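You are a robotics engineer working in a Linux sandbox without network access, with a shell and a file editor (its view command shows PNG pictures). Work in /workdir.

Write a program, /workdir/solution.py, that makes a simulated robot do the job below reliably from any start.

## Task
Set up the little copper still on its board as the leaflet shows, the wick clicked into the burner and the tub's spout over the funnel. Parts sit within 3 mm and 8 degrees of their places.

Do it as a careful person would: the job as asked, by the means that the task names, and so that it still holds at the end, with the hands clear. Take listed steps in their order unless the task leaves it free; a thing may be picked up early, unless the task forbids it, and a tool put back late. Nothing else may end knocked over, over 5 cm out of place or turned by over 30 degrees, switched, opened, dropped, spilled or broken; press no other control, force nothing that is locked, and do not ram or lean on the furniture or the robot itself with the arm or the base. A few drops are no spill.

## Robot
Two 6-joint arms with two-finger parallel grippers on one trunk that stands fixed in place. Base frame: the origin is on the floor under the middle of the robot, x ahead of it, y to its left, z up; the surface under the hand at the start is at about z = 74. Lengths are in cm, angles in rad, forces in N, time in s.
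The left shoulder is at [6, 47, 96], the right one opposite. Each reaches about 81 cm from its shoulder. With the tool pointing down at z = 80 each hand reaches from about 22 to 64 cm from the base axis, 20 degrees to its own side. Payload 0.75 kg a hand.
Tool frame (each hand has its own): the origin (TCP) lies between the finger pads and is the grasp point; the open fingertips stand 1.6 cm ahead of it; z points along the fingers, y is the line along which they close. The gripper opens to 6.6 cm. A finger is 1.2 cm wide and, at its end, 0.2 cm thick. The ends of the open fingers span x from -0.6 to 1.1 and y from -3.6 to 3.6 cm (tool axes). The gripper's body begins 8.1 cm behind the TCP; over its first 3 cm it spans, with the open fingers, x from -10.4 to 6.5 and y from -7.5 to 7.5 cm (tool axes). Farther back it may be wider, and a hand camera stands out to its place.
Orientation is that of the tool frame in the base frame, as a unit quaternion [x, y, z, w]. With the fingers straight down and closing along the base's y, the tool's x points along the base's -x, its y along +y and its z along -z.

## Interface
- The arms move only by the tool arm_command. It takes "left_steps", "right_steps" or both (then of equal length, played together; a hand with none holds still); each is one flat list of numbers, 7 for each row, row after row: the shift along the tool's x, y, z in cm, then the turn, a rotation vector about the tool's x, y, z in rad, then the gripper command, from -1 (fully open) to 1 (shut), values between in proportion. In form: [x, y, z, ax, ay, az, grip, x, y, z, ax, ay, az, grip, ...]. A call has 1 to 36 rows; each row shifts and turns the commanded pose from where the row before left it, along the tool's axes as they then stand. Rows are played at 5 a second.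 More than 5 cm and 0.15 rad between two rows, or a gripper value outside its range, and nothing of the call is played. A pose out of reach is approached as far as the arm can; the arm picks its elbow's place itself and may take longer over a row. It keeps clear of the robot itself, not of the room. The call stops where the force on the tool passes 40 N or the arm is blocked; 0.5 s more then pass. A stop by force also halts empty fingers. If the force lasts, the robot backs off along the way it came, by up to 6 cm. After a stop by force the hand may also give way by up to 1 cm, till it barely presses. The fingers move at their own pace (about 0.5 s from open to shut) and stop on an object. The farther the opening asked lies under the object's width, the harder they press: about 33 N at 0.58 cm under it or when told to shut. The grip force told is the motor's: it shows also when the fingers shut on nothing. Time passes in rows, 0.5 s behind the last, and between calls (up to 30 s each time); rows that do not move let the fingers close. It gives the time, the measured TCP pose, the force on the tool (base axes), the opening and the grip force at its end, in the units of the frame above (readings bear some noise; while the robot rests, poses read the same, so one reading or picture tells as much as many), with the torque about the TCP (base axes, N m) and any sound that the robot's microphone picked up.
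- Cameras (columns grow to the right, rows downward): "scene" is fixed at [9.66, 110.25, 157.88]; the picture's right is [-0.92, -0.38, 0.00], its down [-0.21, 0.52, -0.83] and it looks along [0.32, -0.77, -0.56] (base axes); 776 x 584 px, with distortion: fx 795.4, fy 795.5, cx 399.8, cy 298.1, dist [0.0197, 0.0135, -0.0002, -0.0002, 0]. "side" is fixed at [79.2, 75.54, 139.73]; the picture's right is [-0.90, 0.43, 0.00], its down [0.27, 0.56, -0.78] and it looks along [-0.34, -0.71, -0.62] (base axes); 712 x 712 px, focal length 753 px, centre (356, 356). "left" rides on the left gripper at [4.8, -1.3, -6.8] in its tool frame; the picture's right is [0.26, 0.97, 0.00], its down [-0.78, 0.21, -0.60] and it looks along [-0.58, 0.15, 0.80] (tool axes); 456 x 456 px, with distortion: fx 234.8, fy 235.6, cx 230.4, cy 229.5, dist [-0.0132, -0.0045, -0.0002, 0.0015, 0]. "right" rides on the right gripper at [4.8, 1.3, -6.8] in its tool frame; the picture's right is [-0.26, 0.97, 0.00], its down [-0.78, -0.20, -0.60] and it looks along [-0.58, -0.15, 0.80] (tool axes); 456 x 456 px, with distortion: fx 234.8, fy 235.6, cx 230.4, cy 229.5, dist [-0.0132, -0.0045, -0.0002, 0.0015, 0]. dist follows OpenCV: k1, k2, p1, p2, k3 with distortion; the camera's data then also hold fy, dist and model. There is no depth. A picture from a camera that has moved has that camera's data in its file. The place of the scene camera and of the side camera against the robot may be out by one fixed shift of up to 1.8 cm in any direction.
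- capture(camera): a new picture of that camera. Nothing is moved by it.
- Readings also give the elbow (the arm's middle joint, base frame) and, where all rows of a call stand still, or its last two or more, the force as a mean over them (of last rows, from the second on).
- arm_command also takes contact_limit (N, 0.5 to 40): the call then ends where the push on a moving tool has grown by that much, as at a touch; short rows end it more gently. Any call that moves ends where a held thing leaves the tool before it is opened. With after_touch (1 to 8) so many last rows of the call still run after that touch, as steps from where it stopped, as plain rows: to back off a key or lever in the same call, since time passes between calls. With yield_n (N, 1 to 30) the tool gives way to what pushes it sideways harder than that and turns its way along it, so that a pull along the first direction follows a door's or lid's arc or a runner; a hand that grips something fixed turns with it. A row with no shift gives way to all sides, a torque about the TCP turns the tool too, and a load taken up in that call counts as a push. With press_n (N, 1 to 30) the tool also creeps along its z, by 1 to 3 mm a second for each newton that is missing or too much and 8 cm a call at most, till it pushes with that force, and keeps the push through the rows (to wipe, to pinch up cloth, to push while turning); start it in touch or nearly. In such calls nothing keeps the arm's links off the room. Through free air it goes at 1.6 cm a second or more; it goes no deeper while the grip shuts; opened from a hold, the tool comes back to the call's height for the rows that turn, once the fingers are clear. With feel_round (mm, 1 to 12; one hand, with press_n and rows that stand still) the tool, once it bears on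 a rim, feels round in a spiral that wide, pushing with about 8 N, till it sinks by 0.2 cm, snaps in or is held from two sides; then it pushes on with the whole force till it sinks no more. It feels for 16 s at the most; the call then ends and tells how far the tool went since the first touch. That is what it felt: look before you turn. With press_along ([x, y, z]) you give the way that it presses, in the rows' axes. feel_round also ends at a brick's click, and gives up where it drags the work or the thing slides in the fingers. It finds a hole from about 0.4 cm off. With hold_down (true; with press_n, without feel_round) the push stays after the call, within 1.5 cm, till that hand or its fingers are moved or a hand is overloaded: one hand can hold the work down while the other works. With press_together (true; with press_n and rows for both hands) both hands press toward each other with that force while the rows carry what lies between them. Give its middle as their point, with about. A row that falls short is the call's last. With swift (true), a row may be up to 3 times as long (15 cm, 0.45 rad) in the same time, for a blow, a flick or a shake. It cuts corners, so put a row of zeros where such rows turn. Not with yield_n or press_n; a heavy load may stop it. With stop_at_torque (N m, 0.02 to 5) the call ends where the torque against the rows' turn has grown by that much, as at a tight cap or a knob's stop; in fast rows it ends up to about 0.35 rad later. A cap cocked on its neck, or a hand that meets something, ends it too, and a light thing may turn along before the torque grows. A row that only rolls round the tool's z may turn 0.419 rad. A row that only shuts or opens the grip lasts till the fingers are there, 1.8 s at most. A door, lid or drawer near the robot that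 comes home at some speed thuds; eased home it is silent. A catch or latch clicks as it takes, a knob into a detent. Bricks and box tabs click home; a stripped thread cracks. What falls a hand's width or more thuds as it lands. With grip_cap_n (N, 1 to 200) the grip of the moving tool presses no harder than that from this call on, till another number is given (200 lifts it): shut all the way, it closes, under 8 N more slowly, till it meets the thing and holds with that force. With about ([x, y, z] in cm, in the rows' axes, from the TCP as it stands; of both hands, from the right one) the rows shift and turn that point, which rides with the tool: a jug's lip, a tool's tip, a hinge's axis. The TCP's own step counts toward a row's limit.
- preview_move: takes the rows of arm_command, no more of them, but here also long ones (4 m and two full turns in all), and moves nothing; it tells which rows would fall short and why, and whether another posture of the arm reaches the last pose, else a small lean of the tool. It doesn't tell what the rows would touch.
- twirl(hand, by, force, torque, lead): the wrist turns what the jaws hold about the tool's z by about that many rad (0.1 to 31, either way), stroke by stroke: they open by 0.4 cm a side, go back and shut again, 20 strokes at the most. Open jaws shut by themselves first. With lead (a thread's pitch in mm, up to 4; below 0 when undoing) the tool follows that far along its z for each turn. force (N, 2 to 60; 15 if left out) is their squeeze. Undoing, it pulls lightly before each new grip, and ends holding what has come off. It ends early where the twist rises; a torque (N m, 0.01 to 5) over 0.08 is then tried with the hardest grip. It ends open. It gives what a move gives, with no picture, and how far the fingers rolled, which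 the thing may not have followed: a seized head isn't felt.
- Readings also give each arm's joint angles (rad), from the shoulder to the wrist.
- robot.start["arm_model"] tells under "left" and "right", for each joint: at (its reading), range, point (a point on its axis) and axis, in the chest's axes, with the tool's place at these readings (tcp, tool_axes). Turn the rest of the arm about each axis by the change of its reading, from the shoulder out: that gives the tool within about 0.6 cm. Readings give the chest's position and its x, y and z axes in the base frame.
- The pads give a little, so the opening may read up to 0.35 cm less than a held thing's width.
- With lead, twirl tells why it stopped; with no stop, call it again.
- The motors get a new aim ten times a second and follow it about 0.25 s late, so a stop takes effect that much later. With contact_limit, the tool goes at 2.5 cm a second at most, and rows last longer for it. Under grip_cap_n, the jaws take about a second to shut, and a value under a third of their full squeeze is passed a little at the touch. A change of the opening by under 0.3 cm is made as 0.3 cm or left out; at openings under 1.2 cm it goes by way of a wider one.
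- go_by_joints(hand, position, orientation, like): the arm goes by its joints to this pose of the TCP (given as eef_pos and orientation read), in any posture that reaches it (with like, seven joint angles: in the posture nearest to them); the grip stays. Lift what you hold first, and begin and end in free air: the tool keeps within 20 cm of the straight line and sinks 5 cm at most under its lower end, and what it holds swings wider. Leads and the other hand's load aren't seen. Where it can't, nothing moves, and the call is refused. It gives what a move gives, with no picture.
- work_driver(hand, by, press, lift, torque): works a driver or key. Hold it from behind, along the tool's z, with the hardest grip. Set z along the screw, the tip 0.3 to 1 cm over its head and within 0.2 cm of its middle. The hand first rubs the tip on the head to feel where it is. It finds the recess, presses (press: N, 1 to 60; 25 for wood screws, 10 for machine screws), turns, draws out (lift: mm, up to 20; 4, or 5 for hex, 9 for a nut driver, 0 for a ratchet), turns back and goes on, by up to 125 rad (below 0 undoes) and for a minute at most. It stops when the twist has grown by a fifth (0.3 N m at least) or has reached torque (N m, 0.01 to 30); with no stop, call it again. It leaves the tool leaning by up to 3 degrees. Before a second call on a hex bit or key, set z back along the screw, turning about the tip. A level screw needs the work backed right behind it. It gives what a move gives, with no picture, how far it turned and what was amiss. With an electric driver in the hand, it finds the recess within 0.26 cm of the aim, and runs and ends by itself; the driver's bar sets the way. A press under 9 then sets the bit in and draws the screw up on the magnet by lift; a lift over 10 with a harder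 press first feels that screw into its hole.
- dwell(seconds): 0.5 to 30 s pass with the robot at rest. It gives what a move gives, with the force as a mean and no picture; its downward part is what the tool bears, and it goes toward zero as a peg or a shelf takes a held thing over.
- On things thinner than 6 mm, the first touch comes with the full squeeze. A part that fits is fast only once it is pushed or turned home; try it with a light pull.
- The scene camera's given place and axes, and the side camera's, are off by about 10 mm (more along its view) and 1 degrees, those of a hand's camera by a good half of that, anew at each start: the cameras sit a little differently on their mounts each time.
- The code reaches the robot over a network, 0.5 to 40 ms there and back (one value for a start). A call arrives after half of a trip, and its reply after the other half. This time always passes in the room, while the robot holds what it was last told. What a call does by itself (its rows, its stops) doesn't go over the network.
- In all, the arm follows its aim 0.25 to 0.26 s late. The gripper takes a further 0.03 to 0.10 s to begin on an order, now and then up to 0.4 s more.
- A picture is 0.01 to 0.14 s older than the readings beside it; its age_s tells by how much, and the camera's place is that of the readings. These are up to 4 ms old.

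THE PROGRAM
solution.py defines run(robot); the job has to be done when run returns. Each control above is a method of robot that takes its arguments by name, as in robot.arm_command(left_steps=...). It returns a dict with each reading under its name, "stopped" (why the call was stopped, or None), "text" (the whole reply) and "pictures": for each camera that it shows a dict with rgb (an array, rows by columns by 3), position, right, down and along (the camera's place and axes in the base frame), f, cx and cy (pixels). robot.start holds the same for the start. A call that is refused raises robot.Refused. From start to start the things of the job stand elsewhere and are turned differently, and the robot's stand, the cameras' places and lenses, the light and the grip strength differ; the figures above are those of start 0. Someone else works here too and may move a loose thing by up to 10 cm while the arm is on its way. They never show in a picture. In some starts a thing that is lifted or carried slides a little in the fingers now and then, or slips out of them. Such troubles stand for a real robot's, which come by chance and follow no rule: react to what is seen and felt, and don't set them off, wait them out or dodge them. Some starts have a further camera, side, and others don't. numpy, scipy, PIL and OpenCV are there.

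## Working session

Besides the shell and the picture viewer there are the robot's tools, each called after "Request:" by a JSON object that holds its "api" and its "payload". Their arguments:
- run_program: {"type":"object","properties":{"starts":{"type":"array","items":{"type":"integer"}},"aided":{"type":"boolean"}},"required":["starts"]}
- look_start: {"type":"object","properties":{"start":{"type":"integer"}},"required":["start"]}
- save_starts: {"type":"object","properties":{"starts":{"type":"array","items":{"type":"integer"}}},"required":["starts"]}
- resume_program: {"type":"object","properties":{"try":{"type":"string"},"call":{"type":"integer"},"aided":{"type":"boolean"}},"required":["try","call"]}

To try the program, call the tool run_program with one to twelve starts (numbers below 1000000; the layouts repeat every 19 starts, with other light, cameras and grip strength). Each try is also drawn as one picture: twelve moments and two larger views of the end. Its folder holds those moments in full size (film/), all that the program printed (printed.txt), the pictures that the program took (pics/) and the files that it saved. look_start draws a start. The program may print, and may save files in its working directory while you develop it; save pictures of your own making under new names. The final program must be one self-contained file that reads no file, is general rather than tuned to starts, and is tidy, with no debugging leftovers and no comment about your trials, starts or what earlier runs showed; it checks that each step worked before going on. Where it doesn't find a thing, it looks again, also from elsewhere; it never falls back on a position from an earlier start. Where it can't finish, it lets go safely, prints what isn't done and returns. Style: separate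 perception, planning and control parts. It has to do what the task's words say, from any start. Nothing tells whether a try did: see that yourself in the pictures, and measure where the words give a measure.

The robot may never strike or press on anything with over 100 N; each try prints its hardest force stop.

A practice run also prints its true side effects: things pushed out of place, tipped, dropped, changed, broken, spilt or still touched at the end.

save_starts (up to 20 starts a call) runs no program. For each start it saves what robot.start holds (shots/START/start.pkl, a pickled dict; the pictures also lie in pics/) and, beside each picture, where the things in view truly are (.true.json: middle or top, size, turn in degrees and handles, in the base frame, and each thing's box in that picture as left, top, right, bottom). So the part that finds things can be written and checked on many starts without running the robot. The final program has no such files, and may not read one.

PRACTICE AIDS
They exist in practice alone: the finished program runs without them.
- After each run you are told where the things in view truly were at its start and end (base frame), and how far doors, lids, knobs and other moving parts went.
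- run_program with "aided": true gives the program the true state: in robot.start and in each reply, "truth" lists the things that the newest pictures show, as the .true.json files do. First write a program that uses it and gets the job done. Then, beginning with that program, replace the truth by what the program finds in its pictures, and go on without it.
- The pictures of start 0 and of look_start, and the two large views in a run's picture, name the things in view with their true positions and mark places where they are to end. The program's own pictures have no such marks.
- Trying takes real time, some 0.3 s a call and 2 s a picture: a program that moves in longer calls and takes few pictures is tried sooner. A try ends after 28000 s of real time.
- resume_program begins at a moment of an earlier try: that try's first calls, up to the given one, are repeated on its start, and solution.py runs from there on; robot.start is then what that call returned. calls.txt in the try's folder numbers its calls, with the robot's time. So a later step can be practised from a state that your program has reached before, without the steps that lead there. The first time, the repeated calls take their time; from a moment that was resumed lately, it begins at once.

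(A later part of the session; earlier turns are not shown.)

```bash
cd /workdir && cat src/i_plans.py
```

```text
# =====================================================================================
# Planning: how to hold a part, where to set it down on the way, and from where to look
# =====================================================================================

HOVER = 2.5
PITCHES = np.multiply.outer([1, -1], [0.1, 10, 20, 28, 36, 44, 52, 60, 75, 90, 105, 120, 133, 145, 160]).ravel() * DEG
TURNS = np.arange(0, 360, 10) * DEG
FAIR_COST = 6.5


def seat_pose(belief, seat):
    """Where a seat is now; the tub's points along the board, and the pipe's lies between its two sockets."""
    place = belief.pose(seat.base) @ seat.place
    if seat is SEATS["tub"]:
        return pose(place[:3, 3], belief.pose("board")[:3, :3])
    if seat is SEATS["pipe"]:
        short, long = apply(belief.pose("helmet"), (0, 0, 2.51)), apply(belief.pose("coil"), (0, 0, 7.21))
        return pose((short + long) / 2, rot_z(heading(long - short)))
    return place


def misplacement(name, goal, place):
    """The shift and the turn that would bring a part to a goal; a round part may be turned anyhow about its axis."""
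    if name in KEYED:
        return difference(goal, place)
    return np.r_[goal[:3, 3] - place[:3, 3], rot_log(rot_onto(goal[:3, 2], place[:3, 2]))]


def seat_error(belief, name, seat):
    return misplacement(name, seat_pose(belief, seat), belief.pose(name))


def sits_on(belief, name, seat):
    error = seat_error(belief, name, seat)
    return (np.linalg.norm(error[:2]) < 0.35 and -0.35 - seat.early < error[2] < 0.35
            and np.linalg.norm(error[3:5]) < 6 * DEG and abs(error[5]) < 4 * DEG)


def likely_poses(belief, name):
    """Where a lost thing may well be: in the holder, where it was last seen, or on its seat if it was lost there."""
    poses = [belief.pose("holder") @ IN_HOLDER[name]] if name in IN_HOLDER else []
    if name in belief.shape:
        poses.append(belief.pose(name))
        if name in SEATS and np.linalg.norm(seat_error(belief, name, SEATS[name])[:2]) < 2:
            poses.append(seat_pose(belief, SEATS[name]))
    return poses


def foreseen(belief, name):
    """The belief as it will be when this part's turn has come."""
    belief = belief.branch()
    for earlier, seat in takewhile(lambda item: item[0] != name, SEATS.items()):
        belief.add_thing(earlier, seat_pose(belief, seat))
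    return belief


def pull_to_plan(belief, name):
    """A small shift from a part's seat toward its place on the board, so that the seats' play does not add up."""
    offset = (seat_pose(foreseen(belief, name), SEATS[name]) - seat_pose(belief, SEATS[name]))[:3, 3] * (1, 1, 0)
    return unit(offset) * min(0.5 * np.linalg.norm(offset), 0.05)


class Site:
    """A pose of a part, and how well hands get at it there.

    depth is how far the part sits in its base, and rise is how far over the site a hand starts its way down.
    """

    def __init__(self, belief, name, place, depth=0.0, hold=None):
        self.name, self.place, self.belief, self.hold = name, place, belief.branch(), hold or HOLDS[name]
        self.belief.add_thing(name, place)
        self.opening = self.hold.release_opening if depth else self.hold.approach_opening
        self.way = place[:3, 2] if self.hold.wall else UP
        foot = apply(place, part_points(name))[:, 2].min()
        self.rise = max(CRUISE - foot, depth + HOVER + 1) + HOVER * (1 - self.way[2])

    def before(self, tools, distance):
        """Tool poses on the way to these: a hand comes from above, but gets at a wall along the part's axis."""
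        return shifted(tools, min(distance, HOVER) * self.way + max(distance - HOVER, 0) * UP)

    def rate(self, side, tools, eased=False):
        """What each tool pose costs, and its joints; eased limits are for a part that is in the hand already."""
        space = Space(self.belief, side, skip=[self.name])
        levels = np.array([space.linkage.solve(self.before(tools, gap)) for gap in (0, self.rise / 2, self.rise)])
        room = space.linkage.room(levels).min(0)
        fair = ((space.linkage.room(levels, eased).min(0) > 0.03) & (np.abs(levels[0] - levels[2]).max(1) < 1.3)
                & (tools[:, 2, 2] < -0.3) & (np.abs(tools[:, 2, 1]) < 0.55 + 0.15 * eased))
        spare, least = np.where(fair, 1.0, -1.0), -0.1 * eased
        checks = [(space, joints) for joints in levels]
        if not upright(self.place) and not eased:
            checks += [(Space(self.belief, side), space.linkage.solve(self.before(tools, gap)))
                       for gap in (1.2, 2.5, 4.5)]
        for space, joints in checks:
            free = spare > least
            if free.any():
                spare[free] = np.minimum(spare[free], space.clearance(joints[free], self.opening))
        lean = np.arctan2(-tools[:, 2, 0], -tools[:, 2, 2])
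        stretch = np.maximum(1.15 - np.minimum(levels[0][:, 2], levels[2][:, 2]), 0)
        cramp = 12 * np.maximum(0.28 - room, 0) + 30 * np.maximum(0.1 - room, 0)
        cost = (6 * np.maximum(0.45 - spare, 0) + cramp + (1 + 3 * (self.name in KEYED)) * stretch
                + 8 * np.abs(tools[:, 2, 1]) + 0.15 * (levels[0][:, 3] ** 2 + levels[0][:, 5] ** 2)
                + ((lean - self.hold.lean) / 0.6) ** 2)
        return np.where(spare > least, cost, np.inf), levels[0]

    @cached_property
    def grips(self):
        """Tool poses by pitch, wall and bearing; then their costs and their joints, for each hand.

        A grip moves a little toward the fingertips where these would touch the table.
        """
        tools = self.place @ part_grips(self.hold)
        tips = apply(tools, grid((-0.31, 0.69), (-self.opening / 2, self.opening / 2), [1.6]))[..., 2].min(-1)
        tools[..., 2, 3] += np.clip(TABLE + 0.22 - tips, 0, 0.15 if self.name == "wick" else 0.45)
        costs, joints = zip(*[self.rate(side, tools.reshape(-1, 4, 4)) for side in SIDES])
        costs = np.reshape(costs, (2, *tools.shape[:3])) + grip_costs(self.name, self.hold)
        for failed in self.belief.failed_grips.get(self.name, ()):
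            costs += 0.8 * (np.linalg.norm((tools - failed)[..., :3, :] * (1, 1, 1, 0.1), axis=(-1, -2)) < 0.6)
        return tools, costs, np.reshape(joints, (*costs.shape, 6))

    @property
    def least_cost(self):
        return self.grips[1].min()

    @property
    def best_side(self):
        return SIDES[self.grips[1].reshape(2, -1).min(1).argmin()]


@dataclass
class Column:
    """A hand's way down to a tool pose at which it holds a part at a site."""
    side: str
    tool: np.ndarray
    site: Site

    def postures(self, belief):
        """From the top to the bottom."""
        tools = [self.site.before(self.tool, share * self.site.rise) for share in (1, 0.5, 0)]
        return belief.linkage(self.side).solve(np.array(tools))

    @property
    def sight(self):
        """The level direction in which the hand's camera looks at the part."""
        return unit((self.tool[:3, 2] - self.tool[:3, 0]) * (1, 1, 0))

    def tool_now(self, belief):
        """The tool pose for the same hold on the part as it is now believed to be."""
        name, planned = self.site.name, self.site.place
        return nudged(planned, misplacement(name, belief.pose(name), planned)) @ inverse(planned) @ self.tool


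def seat_site(belief, name, seat, hold=None):
    return Site(belief, name, shifted(seat_pose(belief, seat), seat.early * UP), seat.depth, hold)


@cache
def part_grips(hold):
    """Tool poses in a part's frame: by pitch, by skew or by the wall that is taken, and by bearing."""
    pitch, wall, skew, bearing = grid(PITCHES, (-1, 1) if hold.wall else (0,), hold.skews, TURNS).T
    axes = rot_z(bearing) @ rot_about(0, skew) @ tool_axes(0, pitch)
    height = hold.tip + hold.reach * np.abs(np.cos(pitch)) + 0.5 * np.abs(np.sin(pitch))
    contact = (hold.x, 0, 0) + np.outer(height, UP) + hold.radius * wall[:, None] * axes[..., 1]
    return pose(contact - axes @ (0.19, 0, 1.6 - hold.reach), axes).reshape(len(PITCHES), -1, len(TURNS), 4, 4)


@cache
def grip_costs(name, hold):
    """A skewed grip costs a little; one in which the hand does not keep clear of the part itself is ruled out."""
    hand, signs, pads = hand_points("left")

    def keep_clear(grips):
        points = apply(grips, hand + np.outer(signs, (0, hold.width / 2 + 0.3, 0)))
        near = np.linalg.norm(points, axis=-1) < 13
        gaps = np.full(near.shape, np.inf)
        gaps[near] = distance_to(SHAPES[name], points[near])
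        return (gaps > pads).all(1)

    skew = np.arcsin(np.clip(part_grips(hold)[..., 2, 1], -1, 1))
    clear = in_batches(keep_clear, part_grips(hold).reshape(-1, 4, 4)).reshape(skew.shape)
    return np.where(clear, np.abs(np.sin(2 * skew)) + 0.5 * np.abs(skew), np.inf)


def best_transfer(start, goal):
    """The cost and the column of the cheapest grip that suits both sites; a round part may turn on the way."""
    (tools, first, joints), (_, second, later) = start.grips, goal.grips
    costs = first[..., None] + second[..., None, :] + 0.4 * effort(joints[..., None, :], later[..., None, :, :])
    if start.name in KEYED:
        costs = np.where(np.eye(len(TURNS), dtype=bool), costs, np.inf)
    side, *grip, _ = np.unravel_index(costs.argmin(), costs.shape)
    return costs.min(), Column(SIDES[side], tools[tuple(grip)], start)


def plan_press(belief):
    """The column down which the fingertips come onto the wick's collar, astride of its thin top."""
    site = Site(belief, "wick", belief.pose("wick"), hold=WICK_ASTRIDE)
    tools, costs, _ = site.grips
    if np.isinf(costs.min()):
        raise Trouble("no hand can press the wick")
    side, *grip = np.unravel_index(costs.argmin(), costs.shape)
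    return Column(SIDES[side], tools[tuple(grip)], site)


def drop_columns(belief, name, hold, seat):
    """The columns down which a held part can go onto a seat as it lies in the hand now, and their costs; best first."""
    side, site = belief.parent[name], seat_site(belief, name, seat, hold)
    if seat.base is None:
        site = Site(belief, name, shifted(site.place, 0.25 * UP), hold=hold)
    turns = TURNS[:1] if name in KEYED else TURNS
    tools = site.place @ pose(rotation=rot_z(turns)) @ inverse(belief.value[name])
    costs, joints = site.rate(side, tools, eased=True)
    costs += 0.4 * effort(joints, belief.joints[side])
    if np.isinf(costs.min()):
        raise Trouble(f"the {name} cannot be set down there as it is held")
    order = np.argsort(costs)[:np.isfinite(costs).sum()]
    return [(costs[index], Column(side, tools[index], site)) for index in order[spaced(rot_z(turns[order])[:, 0], 0.4)]]


def plan_drop(belief, name, hold, seat):
    return drop_columns(belief, name, hold, seat)[0][1]


def watch_wishes(belief, column, seat):
    """What the other hand's camera is asked to see while a part goes down a column."""
    return dict(target=seat_pose(belief, seat)[:3, 3] + seat.depth * UP, subjects=[column.site.name, seat.base],
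                busy=column.postures(belief), across=column.sight)


def plan_watched_drop(belief, name, hold, seat):
    """The column to a seat that suits both the hand that holds the part and the camera that watches it."""
    if seat.base is None:
        return plan_drop(belief, name, hold, seat)
    least, chosen = np.inf, None
    for cost, column in drop_columns(belief, name, hold, seat)[:5]:
        if cost + 2.5 < least:
            view = plan_view(belief, other_side(column.side), **watch_wishes(belief, column, seat))[0]
            if cost + min(view, 9) < least:
                least, chosen = cost + min(view, 9), column
    return chosen


def free_spots(beliefs, name, sides):
    """Bare places on the table, those first that lie handy for these arms."""
    taken = np.vstack([apply(belief.pose(other), part_points(other))[:, :2] for belief in beliefs
                       for other in belief.things() if other != name and belief.root(other) not in SIDES])
    spots = grid(np.arange(28.0, 66, 2), np.arange(-46.0, 56, 2))
    radius = np.percentile(np.linalg.norm(part_points(name)[:, :2], axis=1), 90)
    gap = cKDTree(taken).query(spots)[0] - radius
    cost = 0.7 * np.maximum(7 - gap, 0) + 0.02 * np.linalg.norm(spots - beliefs[0].pose(name)[:2, 3], axis=1)
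    for side in sides:
        reach = np.linalg.norm(spots - Linkage.nominal(side).base[:2, 3], axis=1)
        cost += np.maximum(np.abs(reach - 42) - 7, 0) / 4 + np.maximum(reach - 68, 0) / 2
    usable = (gap > 1) & (beliefs[0].inland(spots) > radius + 2.5)
    return thinned(spots[usable][np.argsort(cost[usable])], 5)


def with_room(beliefs, name, seats):
    """Those of the seats at which a part keeps clear of the other things and of the table's edge."""
    def has_room(belief, seat):
        points = apply(seat_pose(belief, seat), part_points(name))
        obstacles = Space(belief, "left", skip=[name, seat.base]).obstacles
        return belief.inland(points).min() > 1.5 and spare_room(points[None], np.ones(len(points)), obstacles)[0] > 0

    return [seat for seat in seats if all(has_room(belief, seat) for belief in beliefs)]


def table_seats(beliefs, name, spots, attitude):
    """Seats on the table for a part that is tilted like this, turned every way about the upright."""
    turns = TURNS[:1] if upright(attitude) and name not in KEYED else TURNS[::4]
    rest = on_table(name, attitude[None, :3, :3])[0]
    seats = [Seat(None, pose((*spot, 0), rot_z(turn)) @ rest) for spot in spots for turn in turns]
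    return with_room(beliefs, name, seats)


def standing_seats(beliefs, name, spots):
    """Seats on which a part can wait upright."""
    if name == "pipe":
        return with_room(beliefs, name, PIPE_ASKEW)
    post = [THERMOMETER_POST] * (name == "thermometer" and not sits_on(beliefs[0], name, THERMOMETER_POST))
    return [] if name == "wick" else post + table_seats(beliefs, name, spots, pose())


def lying_seats(beliefs, name, spots):
    """Seats on which a part lies on its side.

    The top-heavy ones lie aslant, unless they come from upside down; the pipe lies flat, with the same face up.
    """
    now, rests = beliefs[0].pose(name)[2], resting_poses(name)
    rise = 0.5 if name in ("funnel", "thermometer") and now[2] > -0.3 else 0.2
    misfits = -rests[:, 2, 1] * now[1] if name == "pipe" else np.abs(rests[:, 2, 2] - rise)
    return table_seats(beliefs, name, spots, rests[misfits.argmin()])


def plan_refuge(belief, name, hold, blind=False):
    """A free place for a held part: standing, lying, or just as it hangs in the hand, which is all that works blind."""
    where = [belief], name, free_spots([belief], name, [belief.parent[name]])[:8]
    steady = [] if blind else standing_seats(*where) + lying_seats(*where)
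    for seat in steady + table_seats(*where, belief.pose(name)):
        with suppress(Trouble):
            plan_drop(belief, name, hold, seat)
            return seat
    raise Trouble(f"there is no place to set the {name} down")


@dataclass
class Move:
    """A part is taken at the foot of a column, and carried or dragged to a seat."""
    name: str
    column: Column
    seat: Seat
    dragged: bool = False


def present_site(belief, name):
    """Where a part is now; a small one that lies awkwardly is taken anyhow."""
    site = Site(belief, name, belief.pose(name))
    if name in ANYHOW and site.least_cost > (3 if name == "wick" else 2 * FAIR_COST) and not upright(site.place):
        return Site(belief, name, site.place, hold=ANYHOW[name])
    return site


def best_stop(start, goals, seats, then, to_beat, suits=lambda site: True):
    """The move to that one of the seats from which the part gets on to a goal most easily, if it beats a cost."""
    belief, name, move = start.belief, start.name, None
    for seat in seats if np.isfinite(start.least_cost) else ():
        later = seat_site(then, name, seat)
        second = min(best_transfer(later, goal)[0] for goal in goals)
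        if 1 + second < to_beat:
            stop = seat_site(belief, name, seat, start.hold)
            first, column = best_transfer(start, stop)
            if 1 + first < to_beat and suits(stop):
                to_beat, move = 1 + max(first, second), Move(name, column, seat)
        if to_beat < FAIR_COST - 1:
            break
    return move


def plan_stopover(belief, then, name, to_beat, suits=lambda site: True):
    """A move to a place from which the part gets to its own seat more easily, once things stand as in then.

    The less handy spots are tried only if there is no other way.
    """
    start, goal = present_site(belief, name), seat_site(then, name, SEATS[name])
    spots, move = free_spots([belief, then], name, {start.best_side, goal.best_side}), None
    for some in (spots[:8], spots[8:18])[:1 + np.isinf(to_beat)]:
        where = [belief, then], name, some
        seats = standing_seats(*where) + ([] if start.place[2, 2] > 0.9 else lying_seats(*where))
        move = move or best_stop(start, [goal], seats, then, to_beat, suits)
    return move


def first_stop(start, seats):
    """The move to the first of these seats that the part can be brought to."""
    for seat in seats if np.isfinite(start.least_cost) else ():
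        cost, column = best_transfer(start, seat_site(start.belief, start.name, seat))
        if cost < 2 * FAIR_COST:
            return Move(start.name, column, seat)
    return None


def plan_righting(belief, name):
    """A move that gets a fallen part onto its foot, if need be aslant, or lays it so that the next move can.

    Failing that, the part is only fetched to a handier place.
    """
    start = present_site(belief, name)
    where = [belief], name, free_spots([belief], name, [start.best_side])[:8]
    seats = standing_seats(*where)[:18]
    if name in ROCKS_UPRIGHT:
        seats += table_seats(*where, pose(rotation=rot_y(20 * DEG)))[:27]
    move = first_stop(start, seats)
    if move is None and seats:
        move = best_stop(start, [seat_site(belief, name, seat) for seat in seats], lying_seats(*where), belief, np.inf)
    handier = takewhile(lambda seat: np.linalg.norm((seat.place - start.place)[:2, 3]) > 4,
                        table_seats(*where, start.place))
    return move or first_stop(start, handier)


def plan_unblocking(belief, name, others):
    """A move for one of the other parts that keeps the hands from this one."""
    def freed(belief):
        return present_site(belief, name).least_cost < 5

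    for other in sorted(others, key=lambda other: np.linalg.norm((belief.pose(other) - belief.pose(name))[:3, 3]))[:3]:
        without = belief.branch()
        without.forget(other)
        if freed(without) and not freed(belief):
            move = plan_stopover(belief, foreseen(belief, other), other, np.inf, lambda site: freed(site.belief))
            if move:
                return move
    return None


def edge_grips(site, side):
    """Tool poses at which the fingertips pinch a part anywhere, and how squarely they meet its faces there."""
    dice, linkage = np.random.default_rng(len(site.belief.failed_grips.get(site.name, ()))), site.belief.linkage(side)
    bearing, pitch = dice.uniform((-0.6, 0.2), (0.6, 1.25), (30000, 2)).T
    axes = tool_axes(heading(site.place[:3, 3] - linkage.base[:3, 3]) + bearing, pitch)
    tips = apply(site.place, dice.choice(part_points(site.name), len(axes)) + dice.normal(0, 0.4, (len(axes), 3)))
    tools = pose(tips - axes @ (0.19, 0, 1.4), axes)
    tools = tools[np.argsort(linkage.room(linkage.solve(tools), eased=True) < 0, kind="stable")[:3000]]
    steps = np.arange(-OPEN, OPEN, 0.1)
    lines = apply(inverse(site.place) @ tools, grid([0.19], steps, [1.4])).reshape(-1, 3)
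    gaps = in_batches(lambda points: distance_to(SHAPES[site.name], points), lines, 20000).reshape(-1, len(steps))
    ends = np.c_[(gaps < 0.05).argmax(1), len(steps) - 1 - (gaps < 0.05)[:, ::-1].argmax(1)]
    near, far = (np.take_along_axis(gaps, np.clip(ends + (-out, out), 0, len(steps) - 1), 1) for out in (1, 4))
    squareness = np.where(np.ptp(steps[ends], axis=1) < OPEN - 0.6, (far - near).min(1) / 0.3, 0)
    return shifted(tools, steps[ends].mean(1)[:, None] * tools[:, :3, 1]), squareness


def edge_columns(site, side):
    """Yields the costs and the columns of the pinches that a hand can get at, the best first."""
    space, (tools, squareness) = Space(site.belief, side), edge_grips(site, side)
    costs = site.rate(side, tools, eased=True)[0] + 30 * (1 - squareness) + 0.3 * (tools[:, 2, 3] - TABLE)
    for index in np.argsort(costs)[:np.isfinite(costs).sum()]:
        way_down = space.linkage.solve(shifted(tools[index], np.outer((0, 1.2, 2.5, 4.5), UP)))
        if squareness[index] > 0.72 and space.clearance(way_down, OPEN).min() > 0.05:
            yield costs[index], Column(side, tools[index], site)


def can_drag(column, shift):
    """Whether the part and the hand meet nothing on this way over the table."""
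    site, shifts = column.site, np.linspace(0, shift, 7)
    space, points = Space(site.belief, column.side, skip=[site.name]), apply(site.place, part_points(site.name))
    spare = spare_room(points + shifts[:, None], np.full(len(points), 0.5), space.obstacles)
    postures = space.linkage.solve(shifted(column.tool, shifts))
    return spare.min() >= min(spare[0] - 0.05, 0) and space.clearance(postures, OPEN).min() > 0


def plan_drag(belief, name):
    """A move that drags a far part toward a shoulder, where it can be held properly."""
    site = Site(belief, name, belief.pose(name), hold=BY_THE_EDGE)
    inwards = np.array([(belief.linkage(side).base - site.place)[:3, 3] * (1, 1, 0) for side in SIDES])
    if np.linalg.norm(inwards, axis=1).min() < 55:
        return None
    ways = [(cost - length * np.cos(turn), column, length * rot_z(turn) @ unit(inward))
            for side, inward in zip(SIDES, inwards) for cost, column in islice(edge_columns(site, side), 4)
            for length in (9, 6, 3.5) for turn in np.arange(-60, 61, 20) * DEG]
    return next((Move(name, column, Seat(None, shifted(site.place, shift)), dragged=True)
                 for _, column, shift in sorted(ways, key=lambda way: way[0]) if can_drag(column, shift)), None)


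def plan_detour(belief, then, name, cost):
    """A move to a stop that beats the cost of the direct way; a fallen part that has none is righted first."""
    move = plan_stopover(belief, then, name, cost) if cost > FAIR_COST else None
    if move is None and np.isinf(cost) and not upright(belief.pose(name)):
        return plan_righting(belief, name)
    return move


def plan_clearing(belief, names):
    """A move for one of these later parts, if it has fallen over or if the growing still would wall it in."""
    for name in (name for name in names if name != "wick"):
        then, move = foreseen(belief, name), None
        later = Site(then, name, belief.pose(name))
        if not upright(later.place):
            move = plan_detour(belief, then, name, best_transfer(later, seat_site(then, name, SEATS[name]))[0])
        elif name != "pipe" and np.linalg.norm(later.place[:2, 3] - belief.pose("board")[:2, 3]) < 30:
            if later.least_cost > 3.5 and later.least_cost > Site(belief, name, later.place).least_cost + 1.5:
                move = plan_stopover(belief, then, name, later.least_cost + 2)
        if move:
            return move
    return None


def plan_move(belief, todo):
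    """The next move on the way to seating the first of these parts."""
    name, *later = todo
    move = plan_clearing(belief, later)
    if move:
        return move
    cost, column = best_transfer(Site(belief, name, belief.pose(name)), seat_site(belief, name, SEATS[name]))
    move = plan_detour(belief, belief, name, cost)
    if move is None and np.isinf(cost):
        move = plan_unblocking(belief, name, later) or plan_drag(belief, name)
        if move is None:
            raise Trouble(f"no hand can bring the {name} to its place")
    return move or Move(name, column, SEATS[name])


def plan_view(belief, side, target, subjects, busy=(), across=None, distance=20.0, slope=0.55):
    """The cost and the joints of a free, slanting view of a point, best at a right angle to across.

    busy lists the postures of the other arm that must stay free; in the last one it may hide the point.
    """
    dice, linkage, mount = np.random.default_rng(0), belief.linkage(side), belief.value[side, "camera"][:3, 3]
    bearing, pitch, aside, stretch = dice.uniform((-np.pi, -0.1, 0.15, 0.8), (np.pi, 0.9, 0.55, 1.7), (6000, 4)).T
    axes = tool_axes(bearing, pitch)
    sights = np.einsum("nij,nj->ni", axes, unit(np.c_[-np.sin(aside), np.full(6000, -mount[1] / 9), np.cos(aside)]))
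    eyes = target - distance * stretch[:, None] * sights
    joints = linkage.solve(pose(eyes - axes @ mount, axes))
    room = linkage.room(joints)
    costs = (6 * (stretch - 0.9) ** 2 + ((np.arcsin(-sights[:, 2]) - slope) / 0.3) ** 2 + 8 * np.maximum(0.3 - room, 0)
             + 0.15 * (joints[:, 3] ** 2 + joints[:, 5] ** 2) + 0.5 * effort(joints, belief.joints[side]))
    if across is not None:
        costs += 4 * np.cos(heading(sights) - heading(across)) ** 2
    costs[(room < 0.06) | (eyes[:, 2] < CRUISE + 3)] = np.inf
    space, seen = Space(belief, side, busy), belief.branch()
    if len(busy):
        seen.joints[other_side(side)] = busy[-1]
    solids = seen.solids(skip=[name for name in seen.bodies() if name in subjects or name[0] == side])
    points = target + grid(*[(-1.5, 0, 1.5)] * 2, (0, 1))
    best, chosen = np.inf, None
    for batch in np.argsort(costs)[:min(480, np.isfinite(costs).sum()) // 24 * 24].reshape(-1, 24):
        if costs[batch[0]] > best:
            break
        for index in batch[space.clearance(joints[batch], OPEN, floor=CRUISE - 1.5) > 0.8]:
            if costs[index] < best:
                offsets = points - eyes[index]
                hidden = cast(solids, eyes[index], unit(offsets))[0] < np.linalg.norm(offsets, axis=1) - 2.5
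                best, chosen = min((best, chosen), (costs[index] + 10 * hidden.mean(), index), key=lambda pair: pair[0])
    return best, None if chosen is None else joints[chosen]


class Survey:
    """Chooses views from above, each of which shows as much as it can of what has not been seen well."""

    SPOTS = grid(np.arange(26.0, 72, 2.5), np.arange(-47.0, 64, 2.5), [TABLE + 1.5])

    def __init__(self, seed=0):
        self.seen, self.dice = np.zeros(len(self.SPOTS)), np.random.default_rng(seed)

    def sight(self, belief, side):
        """How well the hand's camera sees each spot, from 0 to 1."""
        view = belief.pose((side, "camera"))
        local, rays = apply(inverse(view), self.SPOTS), self.SPOTS - view[:3, 3]
        ranges = np.linalg.norm(rays, axis=1)
        plain = (np.abs(local[:, :2]) < 0.9 * local[:, 2:]).all(1) & (ranges < 60)
        plain[plain] = cast(belief.solids(skip=[(side, "palm")]), view[:3, 3], unit(rays[plain]))[0] > ranges[plain]
        wide = cv2.blur(plain.reshape(len(np.unique(self.SPOTS[:, 0])), -1).astype(float), (3, 3)).ravel()
        return wide ** 3 * np.minimum(40 / ranges, 1) ** 2

    def note(self, belief, side):
        self.seen += self.sight(belief, side)

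    def next_view(self, belief, side):
        """The joints and the opening for the next picture, or None."""
        x, y, z, bearing, pitch = self.dice.uniform((32, 4, 100, -0.8, -0.3), (52, 56, 108, 0.8, 0.45), (150, 5)).T
        space, trial = Space(belief, side, [belief.joints[other_side(side)]]), belief.branch()
        postures = space.linkage.solve(pose(np.c_[x, -space.linkage.sign * y, z], tool_axes(bearing, pitch)))
        postures = postures[(space.linkage.room(postures) > 0.05) & (space.clearance(postures, OPEN) > 1.5)][:60]

        def worth(view):
            trial.move_arm(side, *view)
            return self.sight(trial, side) @ np.exp(-1.5 * self.seen) * (1 - 0.1 * effort(view[0], belief.joints[side]))

        return max(zip(postures, self.dice.choice([1.0, 3.5, OPEN], len(postures))), key=worth, default=None)
```

```bash
cd /workdir && cat src/l_skills.py src/m_job.py
```

```text
# =====================================================================================
# Control: taking a part, setting it down and pressing the wick home
# =====================================================================================


class Handler:
    """The hands' skills; each looks whether it has worked, and raises Trouble if not."""

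    SETTLED = (0.07, 0.07, 0.02, 0.004, 0.004, 0.03)
    ON_TABLE = (0.3, 0.3, 0.02, 0.004, 0.004, 0.05)
    HIGH = 0.25
    # The soft arms drift a little toward the robot's middle as they go down.
    DRIFT = {"left": (0, -0.03, 0), "right": (0, 0.03, 0)}
    # Offsets to try after a miss: along the hand camera's sight, which it judges worst, and across it.
    RETRIES = [(0, 0), (0.15, 0), (-0.15, 0), (0, 0.1), (0, -0.1), (0.3, 0), (-0.3, 0)]

    def __init__(self, rig):
        self.rig, self.belief, self.holds = rig, rig.belief, {}

    def inch(self, side, step, tip=(0, 0, 0), tolerance=0.045):
        with self.rig.moving(side) as arm:
            arm.inch(step, tip, tolerance)

    def slide(self, side, shift):
        with self.rig.moving(side) as arm:
            arm.slide(shift)

    def draw_back(self, side, way=UP):
        self.rig.glide(side, shifted(self.belief.pose(side), HOVER * way), 0.12)

    def set_opening(self, side, opening, force=200.0):
        with self.rig.moving(side) as arm:
            arm.set_opening(opening, force)
        self.belief.loosen((side, "slack"), Belief.SLACK)

    def confirm(self, sides, name, must_show=True):
        """Looks whether a thing, and what it rests on, are where they are believed to be."""
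        scores = self.rig.look(sides, [name, self.belief.root(name)])
        shown = [scores[link] for link in self.belief.chain(name) if link in scores]
        if max(shown, default=not must_show) < SURE:
            self.rig.doubted.add(self.belief.root(name))
        if self.belief.root(name) in self.rig.doubted or scores.get(name, 1) < 0.5:
            raise Trouble(f"the {name} is not where it was believed to be")

    def approach(self, column):
        """Brings the open fingers to about a centimetre over their hold, looking all the way."""
        rig, belief, side, site = self.rig, self.belief, column.side, column.site
        rig.travel(side, column.postures(belief), site.hold.approach_opening)
        for height in ((site.rise + HOVER) / 2, HOVER):
            self.confirm([side], site.name, must_show=False)
            if np.linalg.norm(belief.pose(site.name)[:3, 3] - site.place[:3, 3]) > 1.5:
                raise Trouble(f"the {site.name} has moved")
            rig.glide(side, site.before(column.tool_now(belief), height))
        self.confirm([side], site.name)
        for attempt in range(3):
            step = difference(site.before(column.tool_now(belief), 1.2 - 0.2 * attempt), belief.pose(side))
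            if attempt == 0 or np.linalg.norm(step[:2]) > 0.1:
                self.inch(side, step * np.repeat([1, attempt == 0], 3), tolerance=0.08)
                self.confirm([side], site.name)

    def close_on(self, column):
        """Goes down a column and shuts the fingers at its foot."""
        belief, side, name = self.belief, column.side, column.site.name
        if not upright(belief.pose(name)):
            jolt(belief, name, 0.2)
        self.approach(column)
        for _ in range(3):
            gap = (belief.pose(side) - column.tool_now(belief))[:3, 3] @ column.site.way
            if gap > 0.08:
                self.slide(side, -gap * column.site.way)
                self.rig.look([side], [name])
        self.set_opening(side, 0, column.site.hold.force)

    def drag(self, column, seat):
        """Pinches a part and draws it over the table; where it has got to is looked for afterwards."""
        rig, belief, side, name = self.rig, self.belief, column.side, column.site.name
        self.close_on(column)
        rig.doubted.add(name)
        start, shift = belief.pose(side), (seat.place - belief.pose(name))[:3, 3] * (1, 1, 0)
        for offset in (0.3 * UP, shift + 0.3 * UP, shift):
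            rig.glide(side, shifted(start, offset), 0.12)
        belief.add_thing(name, seat.place, np.ones(6))
        self.set_opening(side, OPEN)
        self.draw_back(side)

    def pick(self, column):
        """Grips a part at the foot of a column and lifts it."""
        rig, belief, side, name, hold = self.rig, self.belief, column.side, column.site.name, column.site.hold
        self.close_on(column)
        if not -hold.play < rig.arms[side].width - hold.width < 0.3:
            self.set_opening(side, hold.approach_opening)
            rig.doubted.add(name)
            raise Trouble(f"the fingers did not close on the {name} as they should")
        self.holds[side] = hold
        belief.hand_over(name, side)
        jolt(belief, name, 0.1)
        self.draw_back(side)
        self.check_hold(name, [side], 0.1)
        rig.rise(side, column.site.rise - HOVER)

    def press_wick(self):
        """Pushes on the wick's collar with the fingertips; tells whether it clicked."""
        column = plan_press(self.belief)
        self.approach(column)
        self.set_opening(column.side, WICK_ASTRIDE.width)
        with self.rig.moving(column.side) as arm:
            clicked = arm.press_until_click()
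        self.belief.loosen((column.side, "slack"), Belief.SLACK)
        for name in self.belief.chain("wick"):
            jolt(self.belief, name, 0.05)
        return clicked

    def check_hold(self, name, sides, size):
        """Measures how a part lies in the hand, where it may have slid by about size."""
        belief, side = self.belief, self.belief.parent[name]
        hold, width = self.holds[side], self.rig.arms[side].width
        for size in (size, 0.25) if width > hold.width - hold.play - 0.15 else ():
            jolt(belief, name, size)
            scores = self.rig.look(sides, [name])
            pads = apply(inverse(belief.value[name]), grid([0.19], (-width / 2 - 0.08, width / 2 + 0.08), [1.3]))
            seen = scores.get(name, 0) >= SURE and (name != "tub" or scores.get("spout", 1) > 0.6)
            if seen and distance_to(SHAPES[name], pads).max() < 0.4:
                return
        raise Trouble(f"the {name} has slipped")

    def recover(self, side):
        """Lifts a hand clear after a trouble; a part that it no longer holds properly is given up."""
        rig, name = self.rig, self.rig.held(side)
        if name:
            try:
                self.check_hold(name, [side], 0.25)
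            except Trouble:
                self.give_up(name)
        if not rig.held(side) and rig.arms[side].grip == 1:
            self.set_opening(side, rig.arms[side].width + 1.2)
        rig.rise(side)

    def give_up(self, name):
        """Lowers a part that may still be in the fingers onto a free place by touch, and counts it as lost."""
        rig, belief, side = self.rig, self.belief, self.belief.parent[name]
        hold = self.holds[side]
        if rig.arms[side].width > (hold.wall / 3 or min(hold.radius - 0.3, hold.width - hold.play)):
            with suppress(Trouble):
                column = plan_drop(belief, name, hold, plan_refuge(belief, name, hold, blind=True))
                rig.travel(side, column.postures(belief))
                rig.glide(side, shifted(column.tool, 3 * UP))
            gap = apply(belief.pose(name), part_points(name))[:, 2].min() - TABLE
            with suppress(Trouble), rig.moving(side) as arm:
                arm.slide(-(gap + 0.3) * UP, contact_limit=8)
        belief.add_thing(name, belief.pose(name), np.ones(6))
        rig.doubted.add(name)

    def place(self, name, seat):
        """Brings a held part to a seat, watched by both cameras, and lets it go there."""
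        rig, belief, side = self.rig, self.belief, self.belief.parent[name]
        column = plan_watched_drop(belief, name, self.holds[side], seat)
        rig.travel(side, column.postures(belief))
        sides = [side]
        if seat.base:
            if rig.take_view(other_side(side), **watch_wishes(belief, column, seat)):
                sides.insert(0, other_side(side))
            self.confirm(sides, seat.base)
        self.check_hold(name, sides, 0.1)
        pull = pull_to_plan(belief, name) if seat is SEATS[name] else np.zeros(3)
        for bias in (pull, *np.array(self.RETRIES) @ (column.sight, np.cross(UP, column.sight))):
            if self.insert(name, seat, sides, bias - self.DRIFT[side]):
                return self.release(name, seat, sides, column.site)
        raise Trouble(f"the {name} does not go into its place")

    def lacking(self, name, seat, goal):
        """The shift that would bring a held part to an offset from its seat."""
        return seat_error(self.belief, name, seat)[:3] + goal

    def steer(self, name, seat, sides, goal, turn=False):
        """Brings a held part to an offset from its seat, through free air, and looks."""
        belief, side = self.belief, self.belief.parent[name]
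        step = seat_error(belief, name, seat) + np.r_[goal, 0, 0, 0]
        step[3:] *= turn and np.linalg.norm(step[3:]) > (0.008 if name == "pipe" else 0.015)
        tool = nudged(belief.pose(name), step) @ inverse(belief.value[name])
        if goal[2] > seat.depth + 2:
            self.rig.glide(side, tool)
        else:
            move = difference(tool, belief.pose(side)) * np.repeat([1, step[3:].any()], 3)
            self.inch(side, move, belief.value[name][:3, 3], 0.1 if turn else 0.045)
        jolt(belief, name, 0.02)
        self.rig.look(sides, [name])

    def lower(self, name, seat, sides, goal, caught=False):
        """Lowers a held part toward an offset from its seat, where it may touch, and looks.

        A part that has caught on a rim is led a little past the middle, to make up for the joints' friction.
        """
        belief, side = self.belief, self.belief.parent[name]
        shift = self.lacking(name, seat, goal)
        if caught:
            shift = np.r_[shift[:2] + min(np.linalg.norm(shift[:2]), 0.08) * unit(shift[:2]), 0.6 * shift[2]]
        self.slide(side, shift if caught or np.linalg.norm(shift[:2]) > 0.12 else shift * UP)
        jolt(belief, name, 0.06)
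        belief.loosen((side, "slack"), 0.5 * Belief.SLACK)
        for support in belief.chain(seat.base):
            jolt(belief, support, 0.02)
        self.rig.look(sides, [name])

    def insert(self, name, seat, sides, bias):
        """Lines a part up over its seat and lowers it; tells whether it went in."""
        self.steer(name, seat, sides, bias + (seat.depth + HOVER) * UP, turn=True)
        self.steer(name, seat, sides, bias + (seat.depth + 1.3) * UP, turn=True)
        for tolerance in (0.055, 0.06, 0.065, 0.07, 0.08):
            gap = -self.lacking(name, seat, 0)[2] - seat.depth
            self.steer(name, seat, sides, bias + (seat.depth + (min(gap, 0.8) if gap > 0.45 else 0.8)) * UP)
            if np.linalg.norm(self.lacking(name, seat, bias)[:2]) < (tolerance if seat.base else 0.3):
                break
        if seat.base is None:
            return self.touch_down(name, seat, sides)
        end = seat.early or -0.15
        for height in [*np.arange(seat.depth - 0.5, end + 0.4, -1.5), end]:
            slack = 0.8 if end < height < seat.depth - 1 else self.HIGH
            for attempt in range(3):
                self.lower(name, seat, sides, bias + height * UP, caught=attempt > 0)
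                if -self.lacking(name, seat, 0)[2] < max(height, 0) + slack:
                    break
            else:
                return False
        return True

    def touch_down(self, name, seat, sides):
        """Lowers a part onto the table until it sinks no more."""
        self.lower(name, seat, sides, -0.15 * UP)
        for _ in range(5):
            height = -self.lacking(name, seat, 0)[2]
            self.lower(name, seat, sides, (height - 0.35) * UP)
            if height + self.lacking(name, seat, 0)[2] < 0.12:
                return height < 0.8
        return False

    def release(self, name, seat, sides, site):
        """Opens the fingers, takes the hand away and looks whether the part stays."""
        belief, side = self.belief, self.belief.parent[name]
        belief.hand_over(name, seat.base)
        self.set_opening(side, self.holds[side].release_opening)
        belief.shake(name, (0.1, 0.1, 0.1 + seat.early / 2, 0.025, 0.025, 0.025))
        self.rig.look(sides, [name])
        self.draw_back(side, site.way)
        jolt(belief, name, 0.05)
        self.confirm(sides, name)
        self.rig.rise(side, site.rise - HOVER)
        self.settle(name, seat)

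    def settle(self, name, seat):
        """Checks that a part sits on its seat, and tells the belief that it rests there."""
        belief, error = self.belief, seat_error(self.belief, name, seat) * (0, 0, not seat.early, 1, 1, 0)
        if not (sits_on(belief, name, seat) if seat.base else np.linalg.norm(error * (1, 1, 1, 3, 3, 3)) < 0.8):
            belief.hand_over(name, None)
            if seat.base is None:
                self.rig.doubted.add(name)
            raise Trouble(f"the {name} does not sit in its place")
        spread = self.SETTLED if seat.base else self.ON_TABLE
        belief.add_thing(name, nudged(belief.pose(name), error), spread, seat.base)

# =====================================================================================
# The job
# =====================================================================================

SEARCH_ORDER = [(name,) for name in ("board", "holder", "leaflet", "boiler", "tub", "trivet", "pillar", "coil",
                                     "helmet", "burner", "flask")] + [ALIKE, ("wick",)]


def worked(action, *arguments):
    """Tells whether an action went well. No fault may end the program, since a hand may still hold a part."""
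    try:
        action(*arguments)
    except Exception as fault:
        print("A step did not work:", fault)
        return False
    return True


class Job:
    """Seats the parts in the leaflet's order; todo lists those that are still to come."""

    MOST_STEPS, MOST_TROUBLES = 80, 16

    def __init__(self, robot):
        self.rig = Rig(robot)
        self.belief, self.handler = self.rig.belief, Handler(self.rig)
        self.todo, self.stocked, self.silent_presses = list(SEATS), False, 0

    def take_stock(self):
        """Finds everything from above; the wick is so small that it gets a closer look afterwards."""
        self.belief.add_thing("holder", pose())
        self.belief.add_thing("pipe", IN_HOLDER["pipe"], (0.08, 0.08, 0.05, 0.015, 0.01, 0.01), "holder")
        pictures = self.rig.survey(self.rig.new_survey())
        for side in SIDES:
            if calibrate(self.belief, [picture for picture in pictures if picture.side == side]) < 0.8:
                raise Trouble(f"the {side} camera does not show its fingers clearly")
        for names in SEARCH_ORDER:
            self.rig.doubted.update(self.rig.search(pictures, names))
        self.rig.doubted.add("wick")
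        self.belief.table_edges = find_table(self.belief, pictures)
        self.stocked = True

    def review(self):
        """Takes a closer look at the part last done, and at the next one's base, if they look wrong."""
        done = [name for name in SEATS if name not in self.todo and name != "wick"]
        for name in done:
            if name in self.rig.doubted and name in (done[-1], SEATS[self.todo[0]].base):
                if self.rig.still_there(name) and sits_on(self.belief, name, SEATS[name]):
                    self.rig.doubted.discard(name)
                else:
                    self.belief.hand_over(name, None)
                    self.rig.doubted.add(name)
                    self.todo.insert(0, name)

    def step(self):
        """Does the next thing that is due, whatever has happened before."""
        rig, belief, handler = self.rig, self.belief, self.handler
        for side in SIDES:
            handler.recover(side)
        lost = rig.find_lost(("board", "holder", "leaflet"))
        self.review()
        lost += rig.find_lost(self.todo)
        name = self.todo[0]
        for side in SIDES:
            if rig.held(side):
                return handler.place(name, SEATS[name]) if lost and rig.held(side) == name else self.put_down(side)
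        if sits_on(belief, name, SEATS[name]):
            handler.settle(name, SEATS[name])
            if name == "wick":
                self.click_wick()
            self.todo.remove(name)
        else:
            try:
                move = plan_move(belief, self.todo)
            except Trouble:
                rig.doubted.add(name)
                raise
            failed = belief.failed_grips.get(move.name, ())
            belief.failed_grips[move.name] = (*failed, move.column.tool)
            if move.dragged:
                return handler.drag(move.column, move.seat)
            handler.pick(move.column)
            handler.place(move.name, move.seat)
            belief.failed_grips[move.name] = failed

    def put_down(self, side):
        """Sets a held part down on a free place; failing that, it is lowered by touch."""
        name = self.rig.held(side)
        try:
            self.handler.place(name, plan_refuge(self.belief, name, self.handler.holds[side]))
        except Trouble:
            if self.rig.held(side):
                self.handler.give_up(name)
            raise

    def click_wick(self):
        if not self.handler.press_wick():
            self.silent_presses += 1
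            if self.silent_presses < 3:
                raise Trouble("the wick has not clicked")
            print("Not sure: the wick was pressed hard, but no click was heard")

    def inspect(self):
        """Looks the finished still over from both ends."""
        watched, right = ["boiler", "helmet", "flask", "funnel", "tub", "pipe", "thermometer"], {}
        for target in ("thermometer", "funnel"):
            for side in islice(self.rig.vantages(target, 26), 1):
                for name, score in self.rig.look([side], watched).items():
                    in_place = score >= 0.5 and (name not in SEATS or sits_on(self.belief, name, SEATS[name]))
                    right[name] = in_place or right.get(name, False)
        for name in watched + ["spout"]:
            if not right.get(name, True):
                print(f"Not sure: the {name} does not seem to be in its place any more")

    def clear_hands(self):
        """Sets down what the hands still hold, and takes them away."""
        for side in SIDES:
            if self.rig.held(side):
                worked(self.put_down, side)
            worked(self.handler.recover, side)
        for side in SIDES * 2:
            worked(self.rig.park, side)

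    def run(self):
        troubles = 0
        for _ in range(self.MOST_STEPS):
            if not self.todo or troubles > self.MOST_TROUBLES:
                break
            troubles += not worked(self.step if self.stocked else self.take_stock)
        if not self.todo:
            worked(self.inspect)
        self.clear_hands()
        print("Not done: " + ", ".join(self.todo) if self.todo else "The still is set up.")


def run(robot):
    Job(robot).run()
```

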